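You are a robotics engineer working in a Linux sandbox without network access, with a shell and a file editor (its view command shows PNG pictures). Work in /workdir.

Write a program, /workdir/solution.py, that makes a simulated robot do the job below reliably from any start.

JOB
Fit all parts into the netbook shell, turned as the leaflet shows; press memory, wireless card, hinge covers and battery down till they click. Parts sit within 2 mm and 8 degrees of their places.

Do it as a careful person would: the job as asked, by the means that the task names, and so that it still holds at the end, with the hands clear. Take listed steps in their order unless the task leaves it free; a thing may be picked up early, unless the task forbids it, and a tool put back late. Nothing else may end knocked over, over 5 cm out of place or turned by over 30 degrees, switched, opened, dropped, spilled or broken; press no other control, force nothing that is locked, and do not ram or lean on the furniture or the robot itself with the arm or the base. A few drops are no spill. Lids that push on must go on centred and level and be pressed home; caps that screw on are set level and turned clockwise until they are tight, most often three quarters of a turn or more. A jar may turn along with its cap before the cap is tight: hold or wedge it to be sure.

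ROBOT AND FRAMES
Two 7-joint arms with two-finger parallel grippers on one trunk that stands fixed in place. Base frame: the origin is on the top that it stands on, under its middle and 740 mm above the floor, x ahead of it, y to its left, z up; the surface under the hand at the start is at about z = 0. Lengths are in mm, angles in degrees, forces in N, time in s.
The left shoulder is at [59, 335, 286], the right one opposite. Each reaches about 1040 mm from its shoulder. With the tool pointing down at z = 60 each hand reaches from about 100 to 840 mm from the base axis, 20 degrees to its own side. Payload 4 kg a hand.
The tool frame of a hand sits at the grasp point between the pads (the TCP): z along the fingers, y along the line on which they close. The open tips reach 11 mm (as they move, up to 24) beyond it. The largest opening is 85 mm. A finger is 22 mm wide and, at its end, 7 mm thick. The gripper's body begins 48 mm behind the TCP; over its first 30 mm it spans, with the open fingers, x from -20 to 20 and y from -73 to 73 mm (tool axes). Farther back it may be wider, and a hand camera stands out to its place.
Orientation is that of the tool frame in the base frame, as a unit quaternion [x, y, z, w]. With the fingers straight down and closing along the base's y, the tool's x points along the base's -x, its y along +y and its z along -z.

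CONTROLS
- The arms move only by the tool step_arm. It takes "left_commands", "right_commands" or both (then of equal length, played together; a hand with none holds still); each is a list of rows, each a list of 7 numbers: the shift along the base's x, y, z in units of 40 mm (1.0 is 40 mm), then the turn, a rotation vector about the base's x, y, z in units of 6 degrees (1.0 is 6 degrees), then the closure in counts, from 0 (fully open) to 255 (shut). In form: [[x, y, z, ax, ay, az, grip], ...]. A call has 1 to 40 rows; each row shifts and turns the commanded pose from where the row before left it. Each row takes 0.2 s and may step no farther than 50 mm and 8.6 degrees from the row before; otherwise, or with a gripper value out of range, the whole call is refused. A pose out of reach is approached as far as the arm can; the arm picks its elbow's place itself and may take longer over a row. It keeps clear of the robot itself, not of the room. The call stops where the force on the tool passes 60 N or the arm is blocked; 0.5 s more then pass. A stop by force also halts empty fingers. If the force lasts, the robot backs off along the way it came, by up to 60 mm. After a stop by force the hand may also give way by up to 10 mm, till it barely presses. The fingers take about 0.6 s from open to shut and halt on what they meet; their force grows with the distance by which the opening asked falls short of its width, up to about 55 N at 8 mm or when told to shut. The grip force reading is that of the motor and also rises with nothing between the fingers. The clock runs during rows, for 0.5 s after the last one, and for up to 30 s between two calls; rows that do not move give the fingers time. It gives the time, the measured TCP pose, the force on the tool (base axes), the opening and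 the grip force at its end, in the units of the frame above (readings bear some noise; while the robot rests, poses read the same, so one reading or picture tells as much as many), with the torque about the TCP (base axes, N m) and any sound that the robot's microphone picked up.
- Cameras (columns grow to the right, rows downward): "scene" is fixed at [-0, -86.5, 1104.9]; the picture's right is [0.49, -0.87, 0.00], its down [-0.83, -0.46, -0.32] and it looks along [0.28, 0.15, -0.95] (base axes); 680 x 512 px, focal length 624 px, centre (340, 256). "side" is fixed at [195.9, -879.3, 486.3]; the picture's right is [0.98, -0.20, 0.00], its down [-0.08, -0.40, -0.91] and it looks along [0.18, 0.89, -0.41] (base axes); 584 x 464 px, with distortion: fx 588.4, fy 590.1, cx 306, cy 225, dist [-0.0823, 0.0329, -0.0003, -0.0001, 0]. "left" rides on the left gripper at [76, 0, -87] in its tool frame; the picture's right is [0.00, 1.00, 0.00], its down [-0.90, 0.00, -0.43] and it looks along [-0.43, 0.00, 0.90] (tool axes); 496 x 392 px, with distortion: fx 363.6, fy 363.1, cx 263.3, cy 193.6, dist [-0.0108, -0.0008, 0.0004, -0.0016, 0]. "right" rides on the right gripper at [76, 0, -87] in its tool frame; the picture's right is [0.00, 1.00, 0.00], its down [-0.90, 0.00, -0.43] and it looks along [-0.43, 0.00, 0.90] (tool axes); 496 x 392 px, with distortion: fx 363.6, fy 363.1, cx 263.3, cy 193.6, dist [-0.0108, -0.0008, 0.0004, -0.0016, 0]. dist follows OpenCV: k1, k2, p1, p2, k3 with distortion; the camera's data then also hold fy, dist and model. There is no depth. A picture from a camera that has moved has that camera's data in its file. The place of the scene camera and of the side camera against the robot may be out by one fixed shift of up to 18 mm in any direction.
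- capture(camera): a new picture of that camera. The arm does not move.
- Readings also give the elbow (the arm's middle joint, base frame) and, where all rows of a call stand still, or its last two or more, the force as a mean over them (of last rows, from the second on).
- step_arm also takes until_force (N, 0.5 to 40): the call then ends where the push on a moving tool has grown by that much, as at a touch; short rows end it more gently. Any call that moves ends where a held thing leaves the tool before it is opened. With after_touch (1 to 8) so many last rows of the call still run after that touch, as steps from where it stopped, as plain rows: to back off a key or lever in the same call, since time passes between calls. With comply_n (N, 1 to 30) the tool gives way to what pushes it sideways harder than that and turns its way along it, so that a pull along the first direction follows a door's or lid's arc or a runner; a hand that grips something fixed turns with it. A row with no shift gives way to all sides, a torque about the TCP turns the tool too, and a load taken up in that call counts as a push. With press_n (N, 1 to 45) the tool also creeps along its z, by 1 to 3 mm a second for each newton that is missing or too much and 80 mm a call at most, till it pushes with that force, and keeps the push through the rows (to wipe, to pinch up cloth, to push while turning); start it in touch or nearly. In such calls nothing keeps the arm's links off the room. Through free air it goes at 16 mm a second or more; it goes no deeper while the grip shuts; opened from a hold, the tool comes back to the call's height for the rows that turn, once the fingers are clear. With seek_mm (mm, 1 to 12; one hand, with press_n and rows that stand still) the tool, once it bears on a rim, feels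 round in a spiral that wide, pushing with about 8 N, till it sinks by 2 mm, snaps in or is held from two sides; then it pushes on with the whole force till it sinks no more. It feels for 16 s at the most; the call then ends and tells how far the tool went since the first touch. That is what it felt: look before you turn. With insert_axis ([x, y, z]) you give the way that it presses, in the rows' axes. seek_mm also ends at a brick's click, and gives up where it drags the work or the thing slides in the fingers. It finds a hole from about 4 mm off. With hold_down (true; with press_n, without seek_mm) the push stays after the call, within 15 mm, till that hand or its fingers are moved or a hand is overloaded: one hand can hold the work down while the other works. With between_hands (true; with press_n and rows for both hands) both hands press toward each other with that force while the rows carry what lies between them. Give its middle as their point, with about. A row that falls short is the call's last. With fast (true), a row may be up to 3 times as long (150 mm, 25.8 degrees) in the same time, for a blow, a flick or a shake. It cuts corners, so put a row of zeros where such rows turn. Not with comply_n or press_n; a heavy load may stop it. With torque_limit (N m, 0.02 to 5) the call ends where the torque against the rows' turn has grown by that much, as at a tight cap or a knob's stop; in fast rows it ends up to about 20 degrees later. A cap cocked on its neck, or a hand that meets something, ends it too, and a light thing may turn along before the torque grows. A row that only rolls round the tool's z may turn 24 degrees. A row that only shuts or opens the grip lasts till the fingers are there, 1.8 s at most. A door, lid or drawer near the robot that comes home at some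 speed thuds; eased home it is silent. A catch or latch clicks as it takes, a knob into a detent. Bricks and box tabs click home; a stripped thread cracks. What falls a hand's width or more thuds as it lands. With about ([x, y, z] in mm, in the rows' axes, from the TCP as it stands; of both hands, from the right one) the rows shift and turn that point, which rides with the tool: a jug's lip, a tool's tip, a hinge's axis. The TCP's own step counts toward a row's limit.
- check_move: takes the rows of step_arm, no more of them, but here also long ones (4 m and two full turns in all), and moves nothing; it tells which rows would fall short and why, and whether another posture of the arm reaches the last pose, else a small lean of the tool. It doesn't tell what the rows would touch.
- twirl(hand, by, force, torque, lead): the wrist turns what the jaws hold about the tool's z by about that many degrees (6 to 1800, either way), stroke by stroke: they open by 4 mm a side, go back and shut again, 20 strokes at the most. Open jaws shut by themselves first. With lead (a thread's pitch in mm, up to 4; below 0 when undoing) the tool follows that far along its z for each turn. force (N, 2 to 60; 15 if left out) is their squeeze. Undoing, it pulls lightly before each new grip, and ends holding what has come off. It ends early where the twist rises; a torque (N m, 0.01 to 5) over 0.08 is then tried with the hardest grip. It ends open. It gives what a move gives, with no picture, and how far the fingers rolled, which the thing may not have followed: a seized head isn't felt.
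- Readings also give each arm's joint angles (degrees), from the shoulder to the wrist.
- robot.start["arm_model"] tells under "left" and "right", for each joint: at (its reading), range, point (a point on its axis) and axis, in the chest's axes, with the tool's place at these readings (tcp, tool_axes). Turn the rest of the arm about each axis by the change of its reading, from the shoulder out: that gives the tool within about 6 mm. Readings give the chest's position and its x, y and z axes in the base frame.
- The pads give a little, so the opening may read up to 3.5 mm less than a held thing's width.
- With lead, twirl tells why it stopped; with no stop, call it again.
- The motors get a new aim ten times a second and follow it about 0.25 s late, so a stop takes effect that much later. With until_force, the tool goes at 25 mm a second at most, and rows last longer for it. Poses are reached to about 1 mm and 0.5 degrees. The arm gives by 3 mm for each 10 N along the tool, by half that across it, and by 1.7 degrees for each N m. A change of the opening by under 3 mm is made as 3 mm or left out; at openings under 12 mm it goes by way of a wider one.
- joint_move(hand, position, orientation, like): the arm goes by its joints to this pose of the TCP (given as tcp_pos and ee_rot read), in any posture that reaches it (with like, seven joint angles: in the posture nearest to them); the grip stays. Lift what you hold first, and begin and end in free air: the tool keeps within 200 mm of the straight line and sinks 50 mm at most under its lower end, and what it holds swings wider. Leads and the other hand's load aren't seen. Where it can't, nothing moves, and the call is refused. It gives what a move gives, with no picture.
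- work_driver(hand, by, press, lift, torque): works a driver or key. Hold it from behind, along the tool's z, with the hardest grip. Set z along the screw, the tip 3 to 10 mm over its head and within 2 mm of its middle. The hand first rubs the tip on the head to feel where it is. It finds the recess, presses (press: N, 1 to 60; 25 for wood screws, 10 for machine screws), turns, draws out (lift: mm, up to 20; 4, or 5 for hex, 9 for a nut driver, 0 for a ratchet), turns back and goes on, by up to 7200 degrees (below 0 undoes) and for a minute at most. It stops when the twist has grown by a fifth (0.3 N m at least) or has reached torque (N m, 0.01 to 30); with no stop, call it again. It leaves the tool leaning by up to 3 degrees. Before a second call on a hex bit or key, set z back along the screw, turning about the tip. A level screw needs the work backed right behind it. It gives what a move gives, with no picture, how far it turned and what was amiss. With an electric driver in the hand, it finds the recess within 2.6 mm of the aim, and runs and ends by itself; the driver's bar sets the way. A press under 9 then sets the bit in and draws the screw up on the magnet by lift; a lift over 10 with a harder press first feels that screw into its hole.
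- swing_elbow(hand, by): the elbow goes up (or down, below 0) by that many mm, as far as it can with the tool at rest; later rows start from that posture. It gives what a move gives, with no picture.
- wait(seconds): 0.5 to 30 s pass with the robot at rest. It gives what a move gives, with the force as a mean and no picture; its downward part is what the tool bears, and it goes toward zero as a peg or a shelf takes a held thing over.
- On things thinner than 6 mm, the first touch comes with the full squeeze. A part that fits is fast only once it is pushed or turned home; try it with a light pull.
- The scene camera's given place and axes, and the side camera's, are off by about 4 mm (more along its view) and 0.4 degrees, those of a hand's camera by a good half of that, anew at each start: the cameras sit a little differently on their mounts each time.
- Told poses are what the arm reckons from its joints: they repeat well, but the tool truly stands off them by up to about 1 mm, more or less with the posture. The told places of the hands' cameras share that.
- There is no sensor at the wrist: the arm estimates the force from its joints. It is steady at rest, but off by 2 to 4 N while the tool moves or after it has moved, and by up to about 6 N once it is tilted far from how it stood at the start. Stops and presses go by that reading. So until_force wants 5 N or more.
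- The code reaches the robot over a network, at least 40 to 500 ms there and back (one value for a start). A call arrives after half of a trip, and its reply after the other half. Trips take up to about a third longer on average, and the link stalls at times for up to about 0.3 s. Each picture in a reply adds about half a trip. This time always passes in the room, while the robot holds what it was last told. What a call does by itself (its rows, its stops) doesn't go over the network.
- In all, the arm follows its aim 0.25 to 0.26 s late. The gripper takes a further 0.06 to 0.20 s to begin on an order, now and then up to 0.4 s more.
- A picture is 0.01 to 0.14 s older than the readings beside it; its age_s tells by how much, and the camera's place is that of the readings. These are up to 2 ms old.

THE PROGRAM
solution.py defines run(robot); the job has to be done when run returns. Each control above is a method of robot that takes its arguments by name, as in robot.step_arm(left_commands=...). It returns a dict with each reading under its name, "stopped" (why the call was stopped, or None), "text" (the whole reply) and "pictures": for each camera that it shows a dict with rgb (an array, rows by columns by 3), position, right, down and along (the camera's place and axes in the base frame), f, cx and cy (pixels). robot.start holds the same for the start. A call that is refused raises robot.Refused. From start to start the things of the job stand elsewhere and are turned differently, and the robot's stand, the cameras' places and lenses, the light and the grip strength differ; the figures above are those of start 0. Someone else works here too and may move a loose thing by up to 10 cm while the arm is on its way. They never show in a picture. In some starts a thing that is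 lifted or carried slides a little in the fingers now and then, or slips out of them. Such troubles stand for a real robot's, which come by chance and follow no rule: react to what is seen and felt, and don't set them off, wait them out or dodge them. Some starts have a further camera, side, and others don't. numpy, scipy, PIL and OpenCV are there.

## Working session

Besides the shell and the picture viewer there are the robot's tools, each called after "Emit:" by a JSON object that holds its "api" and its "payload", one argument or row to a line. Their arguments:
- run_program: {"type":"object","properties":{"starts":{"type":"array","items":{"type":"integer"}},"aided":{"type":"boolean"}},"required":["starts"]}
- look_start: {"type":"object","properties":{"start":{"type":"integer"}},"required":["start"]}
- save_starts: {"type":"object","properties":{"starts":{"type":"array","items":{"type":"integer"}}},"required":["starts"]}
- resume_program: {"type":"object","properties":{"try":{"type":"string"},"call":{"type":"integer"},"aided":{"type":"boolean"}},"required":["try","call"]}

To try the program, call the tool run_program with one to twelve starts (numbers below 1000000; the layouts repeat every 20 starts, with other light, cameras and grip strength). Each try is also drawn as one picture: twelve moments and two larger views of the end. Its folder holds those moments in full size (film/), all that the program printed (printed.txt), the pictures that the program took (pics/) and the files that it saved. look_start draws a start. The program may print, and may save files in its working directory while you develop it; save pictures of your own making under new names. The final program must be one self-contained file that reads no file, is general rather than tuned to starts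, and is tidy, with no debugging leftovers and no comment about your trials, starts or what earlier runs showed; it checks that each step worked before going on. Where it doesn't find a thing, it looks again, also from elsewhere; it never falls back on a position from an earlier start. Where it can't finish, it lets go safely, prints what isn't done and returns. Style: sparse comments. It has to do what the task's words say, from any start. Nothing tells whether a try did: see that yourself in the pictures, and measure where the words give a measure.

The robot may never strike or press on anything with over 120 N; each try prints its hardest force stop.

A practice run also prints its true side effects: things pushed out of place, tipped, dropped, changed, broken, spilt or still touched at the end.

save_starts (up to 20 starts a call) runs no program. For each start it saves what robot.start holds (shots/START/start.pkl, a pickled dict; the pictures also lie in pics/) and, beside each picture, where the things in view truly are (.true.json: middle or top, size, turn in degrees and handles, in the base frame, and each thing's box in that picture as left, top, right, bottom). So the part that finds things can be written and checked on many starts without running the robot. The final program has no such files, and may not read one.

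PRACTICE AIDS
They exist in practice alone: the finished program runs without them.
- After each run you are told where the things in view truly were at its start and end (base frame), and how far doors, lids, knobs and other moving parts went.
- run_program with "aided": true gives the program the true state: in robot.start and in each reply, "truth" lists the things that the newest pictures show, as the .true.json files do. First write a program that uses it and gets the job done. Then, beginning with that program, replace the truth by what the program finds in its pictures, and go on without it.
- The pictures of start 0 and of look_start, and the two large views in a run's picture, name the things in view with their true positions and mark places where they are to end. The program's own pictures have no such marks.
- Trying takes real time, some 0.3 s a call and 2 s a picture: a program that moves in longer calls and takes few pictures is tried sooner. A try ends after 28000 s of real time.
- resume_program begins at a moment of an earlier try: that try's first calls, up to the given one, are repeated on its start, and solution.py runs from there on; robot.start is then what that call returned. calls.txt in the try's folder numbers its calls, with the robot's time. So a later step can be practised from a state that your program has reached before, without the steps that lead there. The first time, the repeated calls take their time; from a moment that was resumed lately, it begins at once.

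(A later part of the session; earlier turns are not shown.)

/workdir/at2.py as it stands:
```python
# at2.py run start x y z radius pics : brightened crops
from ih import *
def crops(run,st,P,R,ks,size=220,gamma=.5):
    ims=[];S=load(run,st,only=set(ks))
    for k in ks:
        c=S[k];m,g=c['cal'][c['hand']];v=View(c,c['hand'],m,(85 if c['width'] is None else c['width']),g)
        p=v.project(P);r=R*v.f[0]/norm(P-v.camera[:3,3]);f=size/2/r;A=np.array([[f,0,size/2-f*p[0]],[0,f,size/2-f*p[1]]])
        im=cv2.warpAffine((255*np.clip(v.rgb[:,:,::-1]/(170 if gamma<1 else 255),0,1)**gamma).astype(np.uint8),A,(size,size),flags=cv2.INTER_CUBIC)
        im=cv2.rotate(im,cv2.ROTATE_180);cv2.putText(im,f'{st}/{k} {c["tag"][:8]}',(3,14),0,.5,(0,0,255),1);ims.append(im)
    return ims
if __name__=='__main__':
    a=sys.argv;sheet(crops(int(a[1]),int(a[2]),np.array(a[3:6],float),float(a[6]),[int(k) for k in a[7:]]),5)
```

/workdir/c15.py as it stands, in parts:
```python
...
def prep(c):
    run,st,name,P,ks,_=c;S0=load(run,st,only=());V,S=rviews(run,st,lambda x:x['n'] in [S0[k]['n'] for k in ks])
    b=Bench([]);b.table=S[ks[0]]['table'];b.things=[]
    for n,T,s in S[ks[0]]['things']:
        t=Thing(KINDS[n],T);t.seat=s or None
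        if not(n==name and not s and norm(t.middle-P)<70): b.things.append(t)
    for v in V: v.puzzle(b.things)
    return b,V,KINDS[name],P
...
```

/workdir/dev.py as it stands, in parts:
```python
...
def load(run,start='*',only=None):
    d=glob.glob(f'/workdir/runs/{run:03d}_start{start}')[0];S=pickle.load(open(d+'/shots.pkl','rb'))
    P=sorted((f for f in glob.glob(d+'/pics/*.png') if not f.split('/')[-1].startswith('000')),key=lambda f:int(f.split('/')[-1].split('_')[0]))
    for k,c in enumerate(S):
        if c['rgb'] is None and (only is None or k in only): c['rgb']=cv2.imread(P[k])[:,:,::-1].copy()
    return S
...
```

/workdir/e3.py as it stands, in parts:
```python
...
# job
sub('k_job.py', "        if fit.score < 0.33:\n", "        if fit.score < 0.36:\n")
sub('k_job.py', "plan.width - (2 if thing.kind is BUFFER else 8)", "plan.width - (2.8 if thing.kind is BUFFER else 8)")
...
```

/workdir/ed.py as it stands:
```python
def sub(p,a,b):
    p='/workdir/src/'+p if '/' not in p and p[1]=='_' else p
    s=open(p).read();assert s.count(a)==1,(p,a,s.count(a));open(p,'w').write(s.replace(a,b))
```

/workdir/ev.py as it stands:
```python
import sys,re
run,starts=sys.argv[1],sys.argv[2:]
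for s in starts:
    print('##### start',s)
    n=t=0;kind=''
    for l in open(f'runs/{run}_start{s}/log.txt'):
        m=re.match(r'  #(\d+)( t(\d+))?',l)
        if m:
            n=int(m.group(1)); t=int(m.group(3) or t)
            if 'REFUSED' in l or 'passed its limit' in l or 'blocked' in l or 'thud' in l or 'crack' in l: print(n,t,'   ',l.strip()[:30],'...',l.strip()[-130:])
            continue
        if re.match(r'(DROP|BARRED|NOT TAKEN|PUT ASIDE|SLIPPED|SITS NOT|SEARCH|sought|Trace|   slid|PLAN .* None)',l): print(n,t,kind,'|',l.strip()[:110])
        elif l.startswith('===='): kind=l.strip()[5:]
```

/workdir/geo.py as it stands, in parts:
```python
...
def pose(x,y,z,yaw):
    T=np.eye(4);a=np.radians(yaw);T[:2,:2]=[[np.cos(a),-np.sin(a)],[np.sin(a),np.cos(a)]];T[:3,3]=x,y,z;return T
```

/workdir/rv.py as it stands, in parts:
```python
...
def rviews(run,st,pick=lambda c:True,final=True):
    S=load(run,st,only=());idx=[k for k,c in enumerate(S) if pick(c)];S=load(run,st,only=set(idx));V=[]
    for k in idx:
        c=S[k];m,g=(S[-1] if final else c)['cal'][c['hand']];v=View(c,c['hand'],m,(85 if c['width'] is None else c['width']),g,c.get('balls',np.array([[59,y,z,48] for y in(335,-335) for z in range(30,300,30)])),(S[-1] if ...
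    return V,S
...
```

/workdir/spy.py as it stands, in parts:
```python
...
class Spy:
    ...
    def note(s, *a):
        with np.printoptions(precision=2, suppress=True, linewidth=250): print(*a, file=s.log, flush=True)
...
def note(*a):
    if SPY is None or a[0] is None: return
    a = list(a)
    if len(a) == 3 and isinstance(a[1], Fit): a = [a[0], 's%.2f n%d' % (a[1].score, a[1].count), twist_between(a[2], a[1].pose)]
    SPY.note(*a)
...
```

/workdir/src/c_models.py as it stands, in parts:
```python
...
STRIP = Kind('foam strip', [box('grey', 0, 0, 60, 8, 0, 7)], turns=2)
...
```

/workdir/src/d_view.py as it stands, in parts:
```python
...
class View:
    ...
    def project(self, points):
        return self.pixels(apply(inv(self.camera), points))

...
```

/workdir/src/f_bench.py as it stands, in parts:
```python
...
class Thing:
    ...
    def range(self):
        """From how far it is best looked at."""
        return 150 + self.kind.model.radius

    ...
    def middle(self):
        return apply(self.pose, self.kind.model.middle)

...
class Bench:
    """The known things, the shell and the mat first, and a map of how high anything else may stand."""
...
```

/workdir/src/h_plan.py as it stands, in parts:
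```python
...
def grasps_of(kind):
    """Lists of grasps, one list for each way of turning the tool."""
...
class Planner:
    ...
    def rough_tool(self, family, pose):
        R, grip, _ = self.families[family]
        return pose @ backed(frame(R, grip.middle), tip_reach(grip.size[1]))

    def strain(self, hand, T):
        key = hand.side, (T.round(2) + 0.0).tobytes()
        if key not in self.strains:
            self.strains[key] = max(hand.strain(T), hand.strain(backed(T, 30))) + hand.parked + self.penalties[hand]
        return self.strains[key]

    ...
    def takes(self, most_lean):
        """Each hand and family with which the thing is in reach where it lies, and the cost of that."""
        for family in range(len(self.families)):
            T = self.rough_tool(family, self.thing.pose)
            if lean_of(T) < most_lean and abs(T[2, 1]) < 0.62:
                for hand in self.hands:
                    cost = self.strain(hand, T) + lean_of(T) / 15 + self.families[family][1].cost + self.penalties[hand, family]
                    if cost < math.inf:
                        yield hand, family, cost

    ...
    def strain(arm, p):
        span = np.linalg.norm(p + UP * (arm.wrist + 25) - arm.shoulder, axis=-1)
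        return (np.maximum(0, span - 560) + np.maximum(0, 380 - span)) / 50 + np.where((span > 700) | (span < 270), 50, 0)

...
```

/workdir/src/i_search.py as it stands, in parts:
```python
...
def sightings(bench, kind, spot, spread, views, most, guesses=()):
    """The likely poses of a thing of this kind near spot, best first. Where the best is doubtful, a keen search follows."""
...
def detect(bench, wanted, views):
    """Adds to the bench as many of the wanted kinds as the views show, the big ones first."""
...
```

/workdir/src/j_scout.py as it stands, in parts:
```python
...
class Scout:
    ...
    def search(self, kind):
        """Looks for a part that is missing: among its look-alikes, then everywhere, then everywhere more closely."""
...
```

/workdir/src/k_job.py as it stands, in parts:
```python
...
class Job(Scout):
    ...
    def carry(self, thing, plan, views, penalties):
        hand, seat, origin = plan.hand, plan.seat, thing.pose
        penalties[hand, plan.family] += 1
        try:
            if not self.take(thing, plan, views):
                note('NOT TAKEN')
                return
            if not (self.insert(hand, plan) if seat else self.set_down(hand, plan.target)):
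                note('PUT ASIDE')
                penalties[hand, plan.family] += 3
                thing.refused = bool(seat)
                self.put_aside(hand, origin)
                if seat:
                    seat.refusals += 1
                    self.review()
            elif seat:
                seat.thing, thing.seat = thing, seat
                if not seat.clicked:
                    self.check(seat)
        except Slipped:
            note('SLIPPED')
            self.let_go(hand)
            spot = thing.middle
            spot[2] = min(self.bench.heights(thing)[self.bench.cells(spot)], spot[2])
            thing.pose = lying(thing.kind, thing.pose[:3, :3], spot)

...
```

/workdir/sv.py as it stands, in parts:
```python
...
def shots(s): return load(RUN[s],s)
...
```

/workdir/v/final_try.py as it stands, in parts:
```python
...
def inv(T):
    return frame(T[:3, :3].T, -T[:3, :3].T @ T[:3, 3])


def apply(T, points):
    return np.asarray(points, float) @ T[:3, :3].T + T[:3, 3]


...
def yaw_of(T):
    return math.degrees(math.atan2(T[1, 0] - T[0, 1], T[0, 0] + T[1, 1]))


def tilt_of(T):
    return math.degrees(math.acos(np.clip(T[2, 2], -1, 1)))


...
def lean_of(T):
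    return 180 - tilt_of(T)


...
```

```bash
cd /workdir && grep -H "^study" runs/01[6-9]_*/log.txt runs/020_*/log.txt | python3 -c "
import sys,re
rows=[]
for l in sys.stdin:
    m=re.search(r'runs/(\d+)_start(\d+)/log.txt:study (.*?) \d \(.*array\(\[(.*?)\]\), (\d+), .c(\S+) e(\S+) q([-\d.]+)',l)
    if m:
        c,e,q=map(float,m.groups()[5:])
        if q<0.8 and q+2*e>1.1: rows.append((q+2*e,m.group(1),m.group(2),m.group(3),[round(float(x)) for x in m.group(4).split(',')],m.group(5),c,e,q))
for r in sorted(rows,reverse=True): print('%.2f'%r[0],*r[1:])
"; for s in 68 75 77 80 81 82 83 84 85; do python3 ev.py 020 $s | grep -v "DROP\|SLIPPED" | cut -c1-170; done
```

```text
2.23 018 69 flash drive [395, -100, 23] 14 0.27 0.74 0.75
2.12 018 61 flash drive [624, -320, 22] 7 0.29 0.71 0.7
2.12 018 60 battery [412, 3, 33] 8 0.48 0.68 0.76
2.11 018 60 battery [412, 8, 33] 9 0.48 0.67 0.77
2.11 018 71 flash drive [358, -117, 22] 11 0.27 0.69 0.73
2.10 018 68 battery [408, -1, 33] 8 0.47 0.7 0.7
2.02 018 66 flash drive [423, -204, 21] 0 0.34 0.67 0.68
1.97 018 68 battery [354, -72, 34] 6 0.43 0.64 0.69
1.95 018 66 flash drive [423, -204, 21] 0 0.33 0.64 0.67
1.95 019 60 speaker [44, 83, 8] 0 0.21 0.58 0.79
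1.95 018 60 battery [411, 2, 31] 7 0.53 0.58 0.79
1.94 018 71 fan [425, -36, 27] 0 0.47 0.58 0.78
1.94 017 50 hinge cover [454, 81, 24] 0 0.46 0.58 0.78
1.84 018 60 battery [409, 4, 31] 6 0.46 0.57 0.7
1.80 019 74 memory module [334, 168, 9] 0 0.39 0.51 0.78
1.73 020 68 memory module [224, -207, 11] 4 0.33 0.52 0.69
1.73 019 68 coin cell [319, 96, 26] 35 0.35 0.49 0.75
1.71 019 68 memory module [313, 117, 34] 29 0.31 0.51 0.69
1.65 020 77 memory module [271, -20, 14] 12 0.33 0.5 0.65
1.59 018 71 wireless card [405, 32, 26] 17 0.37 0.43 0.73
1.55 019 77 hinge [532, -383, 14] 25 0.49 0.4 0.75
1.51 019 70 hinge [440, 6, 18] 144 0.5 0.4 0.71
1.50 020 68 heat sink [342, 138, 23] 24 0.62 0.36 0.78
1.49 018 66 flash drive [401, -193, 23] 10 0.25 0.54 0.41
1.45 019 75 wireless card [312, -80, 13] 0 0.47 0.33 0.79
1.45 018 66 flash drive [401, -193, 24] 10 0.25 0.54 0.37
1.45 016 32 speaker [135, 81, 8] 0 0.07 0.46 0.53
1.44 020 69 hinge cover [411, 35, 25] 90 0.37 0.42 0.6
1.43 019 75 wireless card [357, -129, 30] 46 0.47 0.35 0.73
1.43 018 60 hinge [413, -87, 23] 12 0.07 0.49 0.45
1.41 018 71 heat sink [258, 99, 22] 39 0.51 0.34 0.73
1.40 019 75 wireless card [355, -130, 30] 45 0.46 0.35 0.7
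1.38 019 75 wireless card [355, -130, 31] 44 0.46 0.34 0.7
1.37 019 72 hinge [350, -129, 15] 140 0.4 0.42 0.53
1.36 019 74 heat sink [371, 89, 19] 20 0.59 0.32 0.72
1.35 019 70 hinge [414, -66, 18] 150 0.47 0.36 0.63
1.34 019 75 wireless card [357, -129, 30] 46 0.36 0.36 0.62
1.32 019 75 wireless card [357, -130, 30] 47 0.37 0.34 0.64
1.31 019 75 wireless card [357, -130, 30] 46 0.36 0.34 0.63
1.28 020 69 hinge cover [308, 280, 14] 72 0.78 0.29 0.7
1.26 018 60 battery [290, -179, 22] 3 0.62 0.24 0.78
1.25 018 60 hinge [260, 291, 9] 151 0.66 0.27 0.71
1.25 018 60 battery [290, -179, 22] 3 0.61 0.24 0.77
1.23 018 60 hinge [261, 289, 10] 151 0.62 0.27 0.69
1.22 020 69 hinge cover [310, 198, 14] 9 0.43 0.28 0.66
1.22 020 69 hinge cover [306, 279, 14] 90 0.67 0.29 0.64
1.22 016 37 hinge [531, -384, 14] 10 0.52 0.3 0.62
1.20 020 69 hinge cover [306, 279, 14] 90 0.69 0.28 0.64
1.20 019 75 hinge [472, -134, 16] 0 0.63 0.26 0.68
1.19 018 68 hinge [405, 49, 21] 18 0.23 0.35 0.49
1.18 020 69 hinge cover [307, 280, 13] 3 0.75 0.27 0.64
1.18 020 69 hinge cover [307, 279, 13] 0 0.76 0.25 0.68
1.18 019 77 hinge [529, -383, 15] 0 0.46 0.29 0.6
1.17 020 69 hinge cover [310, 199, 16] 90 0.48 0.26 0.65
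1.17 020 69 hinge cover [310, 199, 15] 90 0.49 0.26 0.65
1.13 020 69 hinge cover [310, 198, 15] 12 0.43 0.25 0.63
1.13 018 60 hinge [260, 290, 9] 152 0.56 0.25 0.63
1.12 018 68 hinge [259, 290, 8] 155 0.56 0.25 0.62
##### start 68
670 1227 FILL wireless card | NOT TAKEN
691 1264 FILL wireless card | NOT TAKEN
831 1521 FILL memory module | SITS NOT memory module s0.57 n784 [ 0.6  -0.13 -0.4  -0.2  -4.32  0.12]
837 1530 FILL memory module | SITS NOT memory module s0.56 n1596 [ 0.51 -0.12 -0.45 -0.35 -4.25 -0.02]
##### start 75
377 636 FILL charging inlet | NOT TAKEN
956 1532 FILL hinge | slid s0.65 n113 [ 1.79  0.04 -0.9   0.   -4.75  0.12]
975 1559 FILL hinge | sought -0.742489760822906 [-0.69  0.34 -0.74] [ 0.1 -1.7  0.2]
##### start 77
412 731 FILL charging inlet | slid s0.65 n60 [ 0.52  0.02 -3.27  0.01 -1.32  0.  ]
1129 1894 PRESS memory module | SITS NOT memory module s0.62 n797 [ 1.13 -0.05 -0.14 -0.26 -3.6   0.07]
1135 1903 PRESS memory module | SITS NOT memory module s0.59 n1681 [ 1.1  -0.05 -0.16 -0.32 -3.5   0.08]
##### start 80
381 632 FILL card reader | slid s0.79 n117 [-0.14  0.37 -3.29  0.34  0.   -0.08]
632 951 FILL main board | NOT TAKEN
651 977 FILL main board | NOT TAKEN
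670 1004 FILL main board | NOT TAKEN
690 1032 FILL main board | NOT TAKEN
709 1056 FILL main board | NOT TAKEN
728 1082 FILL main board | NOT TAKEN
746 1107 FILL main board | NOT TAKEN
##### start 81
574 1009 FILL main board | BARRED
574 1009 FILL main board | BARRED
787 1376 FILL memory module | NOT TAKEN
807 1409 FILL memory module | NOT TAKEN
820 1430 FILL memory module | NOT TAKEN
945 1653 FILL fan | slid s0.72 n194 [ 0.05  0.17 -3.94 -0.19 -0.01 -0.24]
976 1697 FILL heat sink | NOT TAKEN
997 1735 FILL heat sink | NOT TAKEN
1375 2333 FILL battery | slid s0.60 n222 [-1.04 -0.01 -3.21  0.    0.58 -0.06]
1491 2509 PRESS battery | SITS NOT speaker s0.55 n372 [ 1.47 -0.5  -0.07 -0.81  0.22 -0.46]
1498 2520 PRESS battery | SITS NOT heat sink s0.50 n713 [-1.36 -0.97  0.58  1.46  0.63 -1.16]
##### start 82
439 639 FILL charging inlet | NOT TAKEN
738 1056 FILL drive buffer | slid s0.47 n26 [-0.4   0.47 -2.37  1.88  1.88 -0.  ]
859 1231 FILL wireless card | NOT TAKEN
868 1250 FILL wireless card | PLAN wireless card None
886 1282 FILL wireless card | PLAN wireless card None
896 1296 FILL wireless card | PLAN wireless card None
950 1374 FILL wireless card | NOT TAKEN
##### start 83
##### start 84
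1246 1761 FILL battery | slid s0.63 n227 [ 0.04 -0.14 -4.82 -0.02  0.07 -0.16]
##### start 85
```

```bash
cd /workdir && awk '/^==== FILL main board/{f=1} /^==== FILL coin/{f=0} f' runs/020_start80/log.txt | grep -v "check\|pic " | cut -c1-210 | grep -B9 -A0 "NOT TAKEN\|^sits" | grep -v "^--" | grep -v "^  #.* g0 " | head -64;  awk '/^==== FILL main board/{f=1} /^==== FILL coin/{f=0} f' runs/020_start80/log.txt | grep "^PLAN\|^study\|pregrasp" | cut -c1-200
```

```text
touch up main board s0.43 n2800 [-0.09 -0.02  0.12  0.01 -0.02 -0.02]
touch up main board s0.40 n700 [-0.1  -0.05  0.26  0.02 -0.03 -0.01]
  #627 t945 step l 9 g136 [433.8, 327.4, 39.6] F [-1.0, 0.8, 0.9] w 40.4 0.0 q [1, 34, 1, 120, -2, 26, 22] {'until_force': 12} 
  #628 t946 step l 5 g136 [434.6, 327.2, 37.4] F [-1.2, -0.1, 3.0] w 40.4 0.4 q [1, 35, 1, 120, -2, 25, 22] {'until_force': 8} ["stopped in row 4 (left hand): the force on the tool changed by as much as was ask
  #629 t948 step l 4 g136 [435.6, 327.3, 37.5] F [-0.4, -0.4, 2.9] w 40.4 0.8 q [1, 35, 1, 120, -2, 26, 22] {'until_force': 8} ["stopped in row 4 (left hand): the force on the tool changed by as much as was ask
at grasp [ 1.4  -0.21 -3.65  0.02 -0.02 -0.13]
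  #630 t949 step l 1 g136 [435.8, 327.4, 37.5] F [0.0, -0.2, 2.2] w 40.4 0.1 q [1, 35, 1, 120, -2, 25, 22]  
  #631 t949 step l 1 g136 [435.8, 327.4, 37.5] F [0.0, -0.2, 2.0] w 40.4 0.0 q [1, 35, 1, 120, -2, 25, 22]  
  #632 t951 step l 4 g136 [435.0, 327.4, 67.0] F [-0.7, 1.4, 0.1] w 40.4 0.0 q [1, 31, 1, 119, -1, 30, 21]  
NOT TAKEN
touch up main board s0.44 n2800 [-0.11 -0.07  0.02 -0.   -0.03 -0.04]
touch up main board s0.44 n700 [-0.1  -0.08  0.04  0.01 -0.01  0.  ]
  #646 t971 step l 9 g127 [446.0, 324.1, 41.2] F [-0.2, -0.3, 2.0] w 42.4 0.0 q [2, 35, 1, 118, -1, 27, 21] {'until_force': 12} 
  #647 t972 step l 5 g127 [444.9, 322.9, 40.7] F [-1.6, 0.1, 0.8] w 42.4 0.0 q [1, 35, 1, 118, -2, 27, 21] {'until_force': 12} 
  #648 t974 step l 5 g127 [445.4, 322.7, 37.2] F [-0.2, 0.2, 8.1] w 42.8 0.8 q [1, 36, 0, 118, -2, 26, 21] {'until_force': 8} 
at grasp [ 0.2   0.38 -3.53 -0.24  0.24  0.21]
  #649 t975 step l 1 g127 [445.4, 322.7, 37.2] F [-0.1, 0.1, 8.2] w 42.8 0.4 q [1, 36, 0, 118, -2, 26, 21]  
  #650 t976 step l 1 g127 [445.4, 322.7, 37.2] F [-0.3, 0.3, 8.2] w 42.8 0.1 q [1, 36, 0, 118, -2, 26, 21]  
  #651 t977 step l 5 g127 [444.4, 322.7, 64.3] F [-1.5, 0.5, 0.0] w 42.4 0.0 q [1, 32, 1, 117, -1, 31, 21]  
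NOT TAKEN
touch up main board s0.42 n2800 [-0.15  0.06  0.12  0.01 -0.03 -0.  ]
touch up main board s0.42 n700 [-0.25  0.09  0.07  0.   -0.01 -0.08]
  #665 t997 step l 9 g127 [444.6, 323.9, 41.5] F [0.5, -0.8, 1.1] w 42.8 0.0 q [2, 35, 1, 118, -1, 27, 20] {'until_force': 12} 
  #666 t999 step l 5 g127 [445.6, 323.1, 40.7] F [0.8, 0.1, 1.0] w 42.8 0.1 q [2, 35, 1, 118, -1, 27, 20] {'until_force': 12} 
  #667 t1001 step l 5 g127 [445.7, 323.4, 37.0] F [-0.8, 1.1, 8.6] w 43.2 1.3 q [1, 36, 0, 118, -1, 26, 21] {'until_force': 8} 
at grasp [ 0.34 -0.25 -3.38 -0.14  0.06  0.06]
  #668 t1002 step l 1 g127 [445.7, 323.4, 37.0] F [-0.9, 1.0, 8.6] w 43.2 0.8 q [1, 36, 0, 118, -1, 26, 21]  
  #669 t1002 step l 1 g127 [445.7, 323.4, 37.0] F [-0.9, 1.0, 8.6] w 43.2 1.2 q [1, 36, 0, 118, -1, 26, 21]  
  #670 t1004 step l 5 g127 [445.7, 323.2, 63.6] F [-0.7, -0.1, -0.7] w 42.8 0.0 q [1, 32, 1, 117, -1, 31, 20]  
NOT TAKEN
touch up main board s0.45 n2800 [-0.05  0.09  0.05  0.04 -0.01 -0.02]
touch up main board s0.47 n700 [-0.15  0.    0.23  0.01  0.    0.01]
  #685 t1026 step l 9 g127 [445.8, 323.6, 40.0] F [0.1, -1.0, 0.6] w 43.2 0.1 q [14, 36, 18, 118, -22, 29, -139] {'until_force': 12} 
  #686 t1028 step l 5 g127 [446.4, 323.7, 37.1] F [0.5, 0.3, 1.9] w 43.2 0.1 q [13, 36, 18, 118, -23, 29, -138] {'until_force': 8} ["stopped in row 4 (left hand): the force on the tool changed by as much as was
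  #687 t1029 step l 4 g127 [446.7, 323.7, 37.1] F [0.3, 0.9, 2.8] w 43.2 0.1 q [13, 36, 18, 118, -23, 29, -138] {'until_force': 8} ["stopped in row 3 (left hand): the force on the tool changed by as much as was
at grasp [-0.69  0.53 -3.52  0.13 -0.05  0.1 ]
  #688 t1030 step l 1 g127 [446.7, 323.7, 37.1] F [0.4, 0.9, 2.4] w 43.2 0.1 q [13, 36, 18, 118, -23, 29, -138]  
  #689 t1030 step l 1 g127 [446.7, 323.7, 37.1] F [0.5, 0.7, 2.6] w 43.2 0.0 q [13, 36, 18, 118, -23, 29, -138]  
  #690 t1032 step l 5 g127 [446.3, 323.5, 66.6] F [-0.1, 0.7, -0.1] w 43.2 0.0 q [16, 33, 21, 117, -20, 34, -140]  
NOT TAKEN
touch up main board s0.45 n2800 [-0.06  0.02  0.1   0.01  0.   -0.01]
touch up main board s0.38 n700 [-0.06 -0.03  0.15  0.   -0.02 -0.01]
  #704 t1049 step l 9 g136 [431.3, 328.4, 41.0] F [0.0, 0.1, 2.1] w 39.6 0.1 q [-12, 36, -17, 120, 22, 27, -1] {'until_force': 12} 
  #705 t1051 step l 5 g136 [431.2, 329.0, 37.2] F [-0.9, -0.4, 3.4] w 39.6 0.3 q [-12, 36, -17, 120, 22, 27, -1] {'until_force': 8} ["stopped in row 4 (left hand): the force on the tool changed by as much as wa
  #706 t1052 step l 4 g136 [431.5, 329.2, 37.1] F [-2.2, 0.1, 9.6] w 39.6 0.9 q [-13, 36, -17, 120, 22, 26, -1] {'until_force': 8} 
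at grasp [-0.09 -0.76 -3.26 -0.21  0.16  0.11]
  #707 t1053 step l 1 g136 [431.5, 329.2, 37.0] F [-2.3, 0.1, 9.7] w 39.6 0.9 q [-13, 36, -17, 120, 22, 26, -1]  
  #708 t1054 step l 1 g136 [431.5, 329.2, 37.0] F [-2.1, 0.0, 9.6] w 39.6 0.7 q [-13, 36, -17, 120, 22, 26, -1]  
  #709 t1056 step l 5 g136 [431.4, 328.8, 63.4] F [0.5, 0.2, -0.2] w 39.6 0.1 q [-14, 33, -19, 119, 20, 31, 0]  
NOT TAKEN
touch up main board s0.40 n2800 [-0.13  0.13  0.25  0.04 -0.07  0.01]
touch up main board s0.39 n700 [-0.13  0.15  0.08 -0.   -0.02 -0.06]
  #723 t1076 step l 10 g127 [443.4, 324.1, 38.9] F [-1.4, 0.7, 4.0] w 42.8 0.1 q [-9, 42, -18, 107, 21, 46, -3] {'until_force': 12} 
  #724 t1078 step l 5 g127 [442.2, 324.2, 38.8] F [-0.7, 1.0, 4.9] w 42.8 0.0 q [-9, 42, -19, 107, 21, 46, -2] {'until_force': 12} 
  #725 t1079 step l 4 g127 [442.3, 324.0, 38.6] F [-0.5, 0.7, 1.8] w 42.8 0.1 q [-10, 42, -19, 107, 21, 46, -2] {'until_force': 8} ["stopped in row 3 (left hand): the force on the tool changed by as much as was
at grasp [-0.24  0.34 -3.42 -0.28  0.13  0.33]
  #726 t1080 step l 1 g127 [442.6, 323.9, 38.7] F [-0.5, 0.8, 2.0] w 42.8 0.0 q [-10, 42, -19, 107, 21, 46, -2]  
  #727 t1080 step l 1 g127 [442.5, 323.9, 38.7] F [-0.5, 0.8, 2.0] w 42.8 0.1 q [-10, 42, -19, 107, 21, 46, -2]  
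  #728 t1082 step l 5 g127 [448.0, 322.6, 67.6] F [-0.3, 0.9, 0.0] w 42.8 0.1 q [-10, 39, -20, 105, 19, 50, 0]  
NOT TAKEN
  #739 t1099 step l 17 g127 [446.5, 322.8, 63.8] F [0.5, 0.2, 1.6] w 42.4 0.1 q [19, 33, 24, 118, -24, 34, -137]  
touch up main board s0.46 n2800 [ 0.05 -0.01  0.04 -0.01  0.02 -0.03]
touch up main board s0.49 n700 [ 0.03 -0.03  0.03 -0.    0.01 -0.04]
  #742 t1102 step l 9 g127 [445.4, 322.8, 40.8] F [-0.6, -1.2, 1.7] w 42.4 0.1 q [16, 36, 22, 118, -27, 31, -135] {'until_force': 12} 
study main board 3 ('main board', array([451.04, 347.2 ,  14.84]), 0, 'c0.67 e0.45 q1.12')
PLAN main board ('left', 32, np.float64(3.9), 34.8, 2.5, 0.0, 'seat', array([ -9.  , -24.  ,  26.34]), 0, 0)
  #626 pic 139 left pregrasp
study main board 3 ('main board', array([451.05, 347.04,  15.06]), 0, 'c0.68 e0.45 q1.13')
PLAN main board ('left', 32, np.float64(3.7), 34.8, 4.0, 0.0, 'seat', array([  3.  , -24.  ,  26.13]), 0, 0)
  #645 pic 143 left pregrasp
study main board 3 ('main board', array([450.95, 346.93,  15.06]), 0, 'c0.66 e0.45 q1.11')
PLAN main board ('left', 32, np.float64(4.7), 34.8, 4.0, 0.0, 'seat', array([  3.  , -24.  ,  26.11]), 0, 0)
  #664 pic 147 left pregrasp
study main board 3 ('main board', array([451.05, 346.92,  15.08]), 0, 'c0.67 e0.45 q1.12')
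PLAN main board ('left', 0, np.float64(4.9), 34.8, 4.0, 0.0, 'seat', array([  3.  , -24.  ,  26.02]), 0, 0)
  #684 pic 151 left pregrasp
study main board 3 ('main board', array([450.87, 347.17,  15.09]), 0, 'c0.65 e0.48 q1.13')
PLAN main board ('left', 32, np.float64(7.1), 34.8, 2.5, 0.0, 'seat', array([-12.  , -24.  ,  26.27]), 0, 0)
  #703 pic 155 left pregrasp
study main board 3 ('main board', array([450.99, 346.9 ,  15.19]), 0, 'c0.67 e0.43 q1.10')
PLAN main board ('left', 63, np.float64(5.5), 34.8, 4.0, 0.0, 'seat', array([ -0.4 , -24.  ,  27.57]), 11, 11)
  #722 pic 159 left pregrasp
study main board 3 ('main board', array([451.01, 346.99,  15.19]), 0, 'c0.67 e0.46 q1.12')
PLAN main board ('left', 0, np.float64(5.9), 34.8, 4.0, 0.0, 'seat', array([  3.  , -24.  ,  26.03]), 0, 0)
  #741 pic 163 left pregrasp
study main board 3 ('main board', array([450.96, 347.19,  14.92]), 0, 'c0.66 e0.48 q1.13')
PLAN main board ('left', 63, np.float64(8.2), 34.8, 1.7, 0.0, 'seat', array([ -7.57, -24.  ,  27.41]), 11, 11)
  #759 pic 167 left pregrasp
```

```bash
cd /workdir && export OMP_NUM_THREADS=1 OPENBLAS_NUM_THREADS=1 && grep "foam" runs/020_start80/log.txt | head -12; cat > c21.py <<'E'
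from at2 import *
import dev,glob,re
for d in sorted(glob.glob('runs/0[12][0-9]_start*')):
    run,st=map(int,re.findall(r'\d+',d))
    if run<16: continue
    try: S=pickle.load(open(d+'/shots.pkl','rb'))
    except Exception: continue
    c=next(c for c in S if c['tag'].startswith('inspect'))
    sh=c['things'][0][1]
    f=[(n,apply(inv(sh),T[:3,3]).round().astype(int).tolist(),round((yaw_of(inv(sh)@T)+90)%180-90)) for n,T,_ in c['things'] if 'foam' in n]
    print(run,st,st%20,*[(x[1],x[2]) for x in sorted(f,key=lambda x:x[1][0])])
E
python3 c21.py | sort -k3,3n -k1,1n | awk '{$1=$1};1' | cut -c1-120; python3 at2.py 20 80 440 320 12 70 136 137 138 139 143
```

```text
  seen foam strip [419.18 212.48  11.36] c0.67 e0.48 s0.01 q1.13 4
  not foam strip [128.12 264.51  23.44] c0.30 e0.26 s0.18 q0.26 4
  not foam strip [475.43  18.61   8.54] c0.17 e0.23 s0.17 q0.15 4
  not foam strip [ 450.33 -314.32   10.63] c0.27 e0.18 s0.21 q0.14 4
  not foam strip [33.59 80.38 11.43] c0.12 e0.26 s0.18 q0.06 4
  seen foam pad [ 438.57 -298.93   10.73] c0.83 e0.42 s0.01 q1.21 4
17 40 0 ([-214, 64, 1], -90) ([301, 86, 2], 90)
18 60 0 ([-213, 65, 1], 90) ([301, 86, -2], 90)
19 60 0 ([-213, 66, 1], -90) ([299, 86, 0], -90)
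20 80 0 ([-212, 66, 0], 90) ([299, 85, 0], 90)
16 21 1 ([299, 86, 1], 89)
17 41 1 ([-211, 65, 4], 90) ([301, 86, 1], 88)
18 61 1 ([301, 86, 0], -90)
20 81 1 ([302, 84, 2], 90)
17 42 2 ([-214, 66, -1], 90)
18 62 2
20 82 2 ([-214, 66, 0], -90)
16 23 3 ([301, 85, 3], 90)
17 43 3 ([-214, 67, 1], 90) ([301, 87, 1], 90)
18 63 3 ([300, 85, 2], 89)
20 83 3 ([301, 85, 1], 90)
17 44 4 ([301, 87, 1], -90)
18 64 4 ([300, 86, -1], 89)
20 84 4 ([300, 87, 2], 90)
17 45 5 ([300, 87, 2], -89)
18 65 5 ([301, 86, 0], -90)
20 85 5 ([-213, 66, 0], -90) ([299, 86, 1], -90)
17 46 6 ([300, 88, 0], -89)
18 66 6 ([-213, 67, 0], 90) ([299, 85, 0], 90)
19 66 6 ([-213, 67, -1], 90) ([299, 85, 0], 90)
16 7 7 ([302, 86, -1], 89)
17 47 7 ([301, 84, 0], 90)
18 67 7 ([298, 86, 0], -90)
17 48 8 ([300, 86, 0], 90)
18 68 8 ([299, 86, 1], 90)
19 68 8 ([299, 86, 0], 90)
20 68 8 ([299, 86, 0], 90)
16 29 9 ([-212, 68, 1], -90) ([300, 87, 3], -89)
17 49 9 ([-214, 65, -1], -90) ([300, 83, 3], 90)
18 69 9 ([300, 86, -2], 90)
20 69 9 ([-213, 65, 0], -90) ([300, 86, -3], 90)
17 50 10 ([-214, 67, 5], 90) ([300, 86, 4], -89)
18 50 10 ([299, 86, 4], 90)
19 70 10 ([302, 86, -1], 90)
16 11 11 ([300, 85, 0], 87)
18 71 11 ([300, 86, -1], 90)
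16 32 12 ([300, 86, 2], 89)
19 72 12 ([300, 87, -1], -90)
16 13 13 ([301, 85, 0], 90)
19 73 13 ([301, 87, 0], -89)
16 34 14 ([-213, 66, -1], -90) ([301, 87, 2], -90)
19 74 14 ([301, 87, 0], -87)
19 75 15 ([-213, 66, 0], -90) ([301, 86, 0], -90)
20 75 15 ([-213, 66, -1], -90) ([299, 86, 0], 90)
16 36 16 ([-212, 66, 1], -90) ([302, 86, 1], -90)
19 76 16 ([300, 86, 0], 90)
16 37 17 ([301, 86, 1], 90)
19 77 17 ([301, 86, 0], -90)
20 77 17 ([299, 86, 0], -90)
16 38 18 ([301, 86, 1], 90)
16 39 19 ([301, 87, -1], -89)
17 59 19 ([300, 85, 0], 89)
```

View /workdir/v/ih.png

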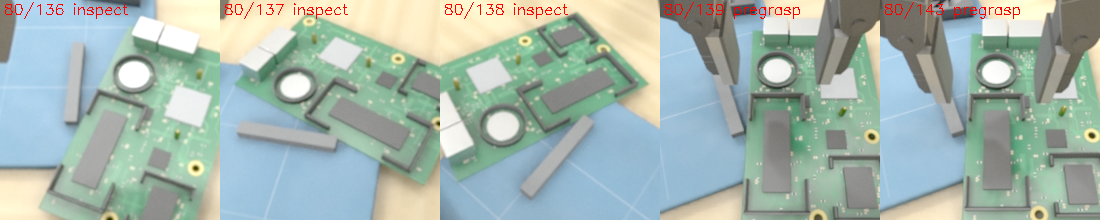

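```bash
cd /workdir && export OMP_NUM_THREADS=1 OPENBLAS_NUM_THREADS=1 && for f in runs/01[6-9]_*/log.txt runs/020_*/log.txt; do awk -v f=$f '/^==== FILL/{k=$3" "$4} /^NOT TAKEN/{c[k]++} END{for(k in c) if(c[k]>1) print f,k,c[k]}' $f; done; cat > c22.py <<'E'
from c15 import *
import glob,re
dev.note=lambda *a:None
for d in sorted(glob.glob('runs/017_start*')+glob.glob('runs/016_start*')+glob.glob('runs/020_start8*'))[int(sys.argv[1])::2]:
    run,st=map(int,re.findall(r'\d+',d));S0=load(run,st,only=())
    ks=[k for k,c in enumerate(S0) if c['tag']=='inspect main board'][:3]
    V,S=rviews(run,st,lambda x:x['n'] in [S0[k]['n'] for k in ks])
    b=Bench([]);b.table=S[ks[0]]['table'];b.things=[]
    for n,T,s in S[ks[-1]+1]['things']:
        t=Thing(KINDS[n],T);t.seat=s or None;b.things.append(t)
    have=sum(t.kind is STRIP for t in b.things);n=len(b.things);t0=time.time()
    detect(b,[STRIP]*(2-have),V);sh=b.things[0].pose
    print(run,st,st%20,have,[(apply(inv(sh),t.pose[:3,3]).round().tolist(),round((yaw_of(inv(sh)@t.pose))%180),round(tilt_of(t.pose))) for t in b.things[n:]],'%.1fs'%(time.time()-t0),flush=True)
E
python3 c22.py 0 > v/o0.txt & python3 c22.py 1 > v/o1.txt; wait; cat v/o0.txt v/o1.txt | sort -k3,3n
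```

```text
runs/017_start50/log.txt main board 3
runs/018_start50/log.txt coin cell 2
runs/018_start60/log.txt battery  20
runs/018_start67/log.txt hinge cover 2
runs/018_start68/log.txt wireless card 9
runs/020_start68/log.txt wireless card 2
runs/020_start80/log.txt main board 7
runs/020_start81/log.txt heat sink 2
runs/020_start81/log.txt memory module 3
runs/020_start82/log.txt wireless card 2
17 40 0 1 [([-298.0, 64.0, 0.0], 90, 0)] 1.2s
20 80 0 1 [([-297.0, 67.0, -0.0], 90, 4)] 1.2s
16 21 1 0 [([-214.0, 65.0, -1.0], 90, 0)] 1.5s
17 41 1 1 [] 0.4s
20 81 1 0 [([-213.0, 69.0, 0.0], 90, 0)] 1.3s
17 42 2 1 [] 0.4s
20 82 2 1 [] 0.4s
16 23 3 0 [([-213.0, 66.0, 1.0], 90, 0)] 1.6s
17 43 3 1 [] 1.0s
20 83 3 0 [([-212.0, 66.0, -1.0], 90, 0)] 1.4s
17 44 4 0 [([-212.0, 67.0, 0.0], 90, 0)] 1.3s
20 84 4 0 [([-214.0, 64.0, -0.0], 90, 0)] 1.4s
17 45 5 0 [([-213.0, 64.0, 1.0], 90, 0)] 1.7s
20 85 5 1 [([-144.0, 47.0, 9.0], 86, 32)] 0.6s
17 46 6 0 [([-296.0, 62.0, 0.0], 90, 0), ([-212.0, 62.0, -0.0], 90, 0)] 1.2s
16 7 7 0 [([-136.0, -48.0, 4.0], 80, 37)] 1.3s
17 47 7 0 [] 1.1s
17 48 8 0 [([-214.0, 64.0, 1.0], 90, 0)] 1.0s
16 29 9 1 [] 0.5s
17 49 9 1 [] 0.3s
17 50 10 1 [] 0.3s
16 11 11 0 [([-213.0, 65.0, -1.0], 90, 0)] 1.0s
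16 32 12 0 [([-213.0, 65.0, -0.0], 90, 0)] 1.6s
16 13 13 0 [] 0.9s
16 34 14 1 [([-298.0, 64.0, -0.0], 90, 0)] 1.1s
16 36 16 1 [] 0.4s
16 37 17 0 [] 0.6s
16 38 18 0 [] 0.8s
16 39 19 0 [] 1.6s
17 59 19 0 [([-241.0, 145.0, -4.0], 1, 35)] 2.0s
```

```bash
cd /workdir && export OMP_NUM_THREADS=1 OPENBLAS_NUM_THREADS=1 && python3 - <<'E'
from ed import sub
sub('h_plan.py',"""            T = self.rough_tool(family, self.thing.pose)
            if lean_of(T) < most_lean and abs(T[2, 1]) < 0.62:
                for hand in self.hands:
                    cost = self.strain(hand, T) + lean_of(T) / 15 + self.families[family][1].cost + self.penalties[hand, family]
""","""            T = self.rough_tool(family, self.thing.pose)
            if lean_of(T) < most_lean and abs(T[2, 1]) < 0.62:
                for hand in self.hands:
                    cost = self.strain(hand, T) + lean_of(T) / 15 + grip.cost + self.penalties[grip] + self.penalties[hand, family]
""")
sub('h_plan.py',"""        for family in range(len(self.families)):
            T = self.rough_tool""","""        for family, (_, grip, _) in enumerate(self.families):
            T = self.rough_tool""")
sub('k_job.py',"""                note('NOT TAKEN')
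""","""                note('NOT TAKEN')
                penalties[grasps_of(thing.kind)[plan.family][1]] += 2
""")
E
grep -n -B4 -A6 "c0.07 e0.46" runs/016_start32/log.txt | grep -v "check\|step" | cut -c1-150; grep -n -B9 "c0.21 e0.58" runs/019_start60/log.txt | grep pic | cut -c1-150; grep -h "^study speaker" runs/01[6-9]_*/log.txt runs/020*/log.txt | grep -o "array.*" | awk '{print $(NF-2),$0}' | sort | head -12
```

```text
129-  #90 t180 swin r 0 g [138.7, 80.1, 71.5] F [0.8, -0.2, -1.4] w 85.2 0.1 q [67, 35, -17, 110, 16, 37, 106] {'hand': 'right', 'by': 32.598559304556
130-  #91 pic 25 right inspect speaker
131:study speaker 3 ('speaker', array([134.82,  80.92,   8.14]), 0, 'c0.07 e0.46 q0.53')
134-  #94 pic 26 right near
137-  #97 pic 27 right near
239-  #156 pic 38 right inspect speaker
242-  #159 pic 39 right inspect speaker
246-  #163 pic 40 right inspect speaker
'c-0.58 array([318.76,  55.92,  33.72]), 5, 'c-0.58 e0.13 q-0.67')
'c-0.91 array([298.86,  89.98,  15.42]), 4, 'c-0.91 e0.10 q-0.91')
'c-0.91 array([346.78,  22.07,  23.14]), 91, 'c-0.91 e0.09 q-0.92')
'c-0.93 array([42.8 , 82.93,  6.95]), 2, 'c-0.93 e0.01 q-0.97')
'c-0.95 array([ 78.87, 168.08,   8.14]), 1, 'c-0.95 e0.02 q-0.96')
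'c-0.97 array([171.09, 115.1 ,   9.35]), 5, 'c-0.97 e0.05 q-0.96')
'c-0.98 array([239.47, 121.17,  14.54]), 2, 'c-0.98 e0.04 q-0.98')
'c0.07 array([134.82,  80.92,   8.14]), 0, 'c0.07 e0.46 q0.53')
'c0.21 array([44.15, 82.92,  7.98]), 0, 'c0.21 e0.58 q0.79')
'c0.42 array([207.46, 232.48,  16.03]), 180, 'c0.42 e0.28 q0.40')
'c0.51 array([ 78.35, 167.82,   8.4 ]), 0, 'c0.51 e0.64 q1.15')
'c0.51 array([ 90.57, -61.83,   8.31]), 0, 'c0.51 e0.68 q1.18')
```

```bash
cd /workdir && export OMP_NUM_THREADS=1 OPENBLAS_NUM_THREADS=1 && cat > c19.py <<'E'
from c15 import *
def show(c):
    b,V,kind,P=prep(c)
    x=sightings(b,kind,P,4,V,10)
    for s in x[:1]: print(s.middle.round(1),round(tilt_of(s.pose)),'c%.2f e%.2f s%.2f o%.2f q%.2f'%(s.colours,s.edges,s.spill,s.oddness,s.quality))
    rows=[]
    for v in V:
        u=v.project(x[0].middle).astype(int);sl=np.s_[max(0,u[1]-60):u[1]+60,max(0,u[0]-60):u[0]+60]
        a=cv2.resize(np.clip(v.rgb[sl]*1.5,0,255).astype(np.uint8),(240,240),interpolation=cv2.INTER_CUBIC)[...,::-1].copy()
        k=cv2.resize((np.dstack([v.known[sl]]*3)*255).astype(np.uint8),(240,240),interpolation=cv2.INTER_NEAREST)
        rows.append(np.vstack([a,k]));print('   ',v.image[u[1]-3:u[1]+4,u[0]-3:u[0]+4].mean((0,1)).round(),v.image[u[1]-3:u[1]+4,u[0]-3:u[0]+4].mean((0,1))/v.rgb[u[1]-3:u[1]+4,u[0]-3:u[0]+4].mean((0,1)))
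    return np.hstack(rows)
cv2.imwrite('v/ih.png',np.hstack([show((16,32,'speaker',np.array([134.8,81,8]),[23,24,25],'')),show((19,60,'speaker',np.array([44,83,8]),[38,39,40],''))]))
E
python3 c19.py; sed -n 131,200p runs/016_start32/log.txt | grep -v "^  #" | head
```

```text
[134.8  80.9   8.1] 0 c0.07 e0.46 s0.00 o0.00 q0.53
    [83. 82. 82.] [1.08 1.02 1.01]
    [62. 61. 60.] [1.09 1.02 1.01]
    [195. 170. 123.] [1.09 1.02 1.01]
[44.1 82.9  8. ] 0 c0.21 e0.58 s0.00 o0.00 q0.79
    [77. 77. 76.] [0.88 0.89 0.93]
    [103. 106. 108.] [0.88 0.89 0.93]
    [125. 106.  73.] [0.89 0.9  0.94]
study speaker 3 ('speaker', array([134.82,  80.92,   8.14]), 0, 'c0.07 e0.46 q0.53')
  seen speaker [92.05  0.01  7.48] c0.59 e0.76 s0.02 q1.32 3
  not speaker [19.36 28.65 44.48] c0.81 e0.19 s0.58 q-0.11 3
  not speaker [ 1.61 28.64 34.01] c0.83 e0.20 s0.64 q-0.12 3
study speaker 3 ('speaker', array([92.18, -0.58,  7.68]), 0, 'c0.71 e0.75 q1.46')
signs [np.float64(0.6431996880591004), None]
touch up speaker s0.75 n531 [ 0.   -0.    0.   -0.   -0.   -0.01]
touch up battery s0.63 n344 [ 0.67  0.03  0.45 -0.04  0.18  0.18]
touch up speaker s0.76 n531 [ 1.69 -0.79  1.61 -0.02  0.03 -0.01]
PLAN speaker None
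```

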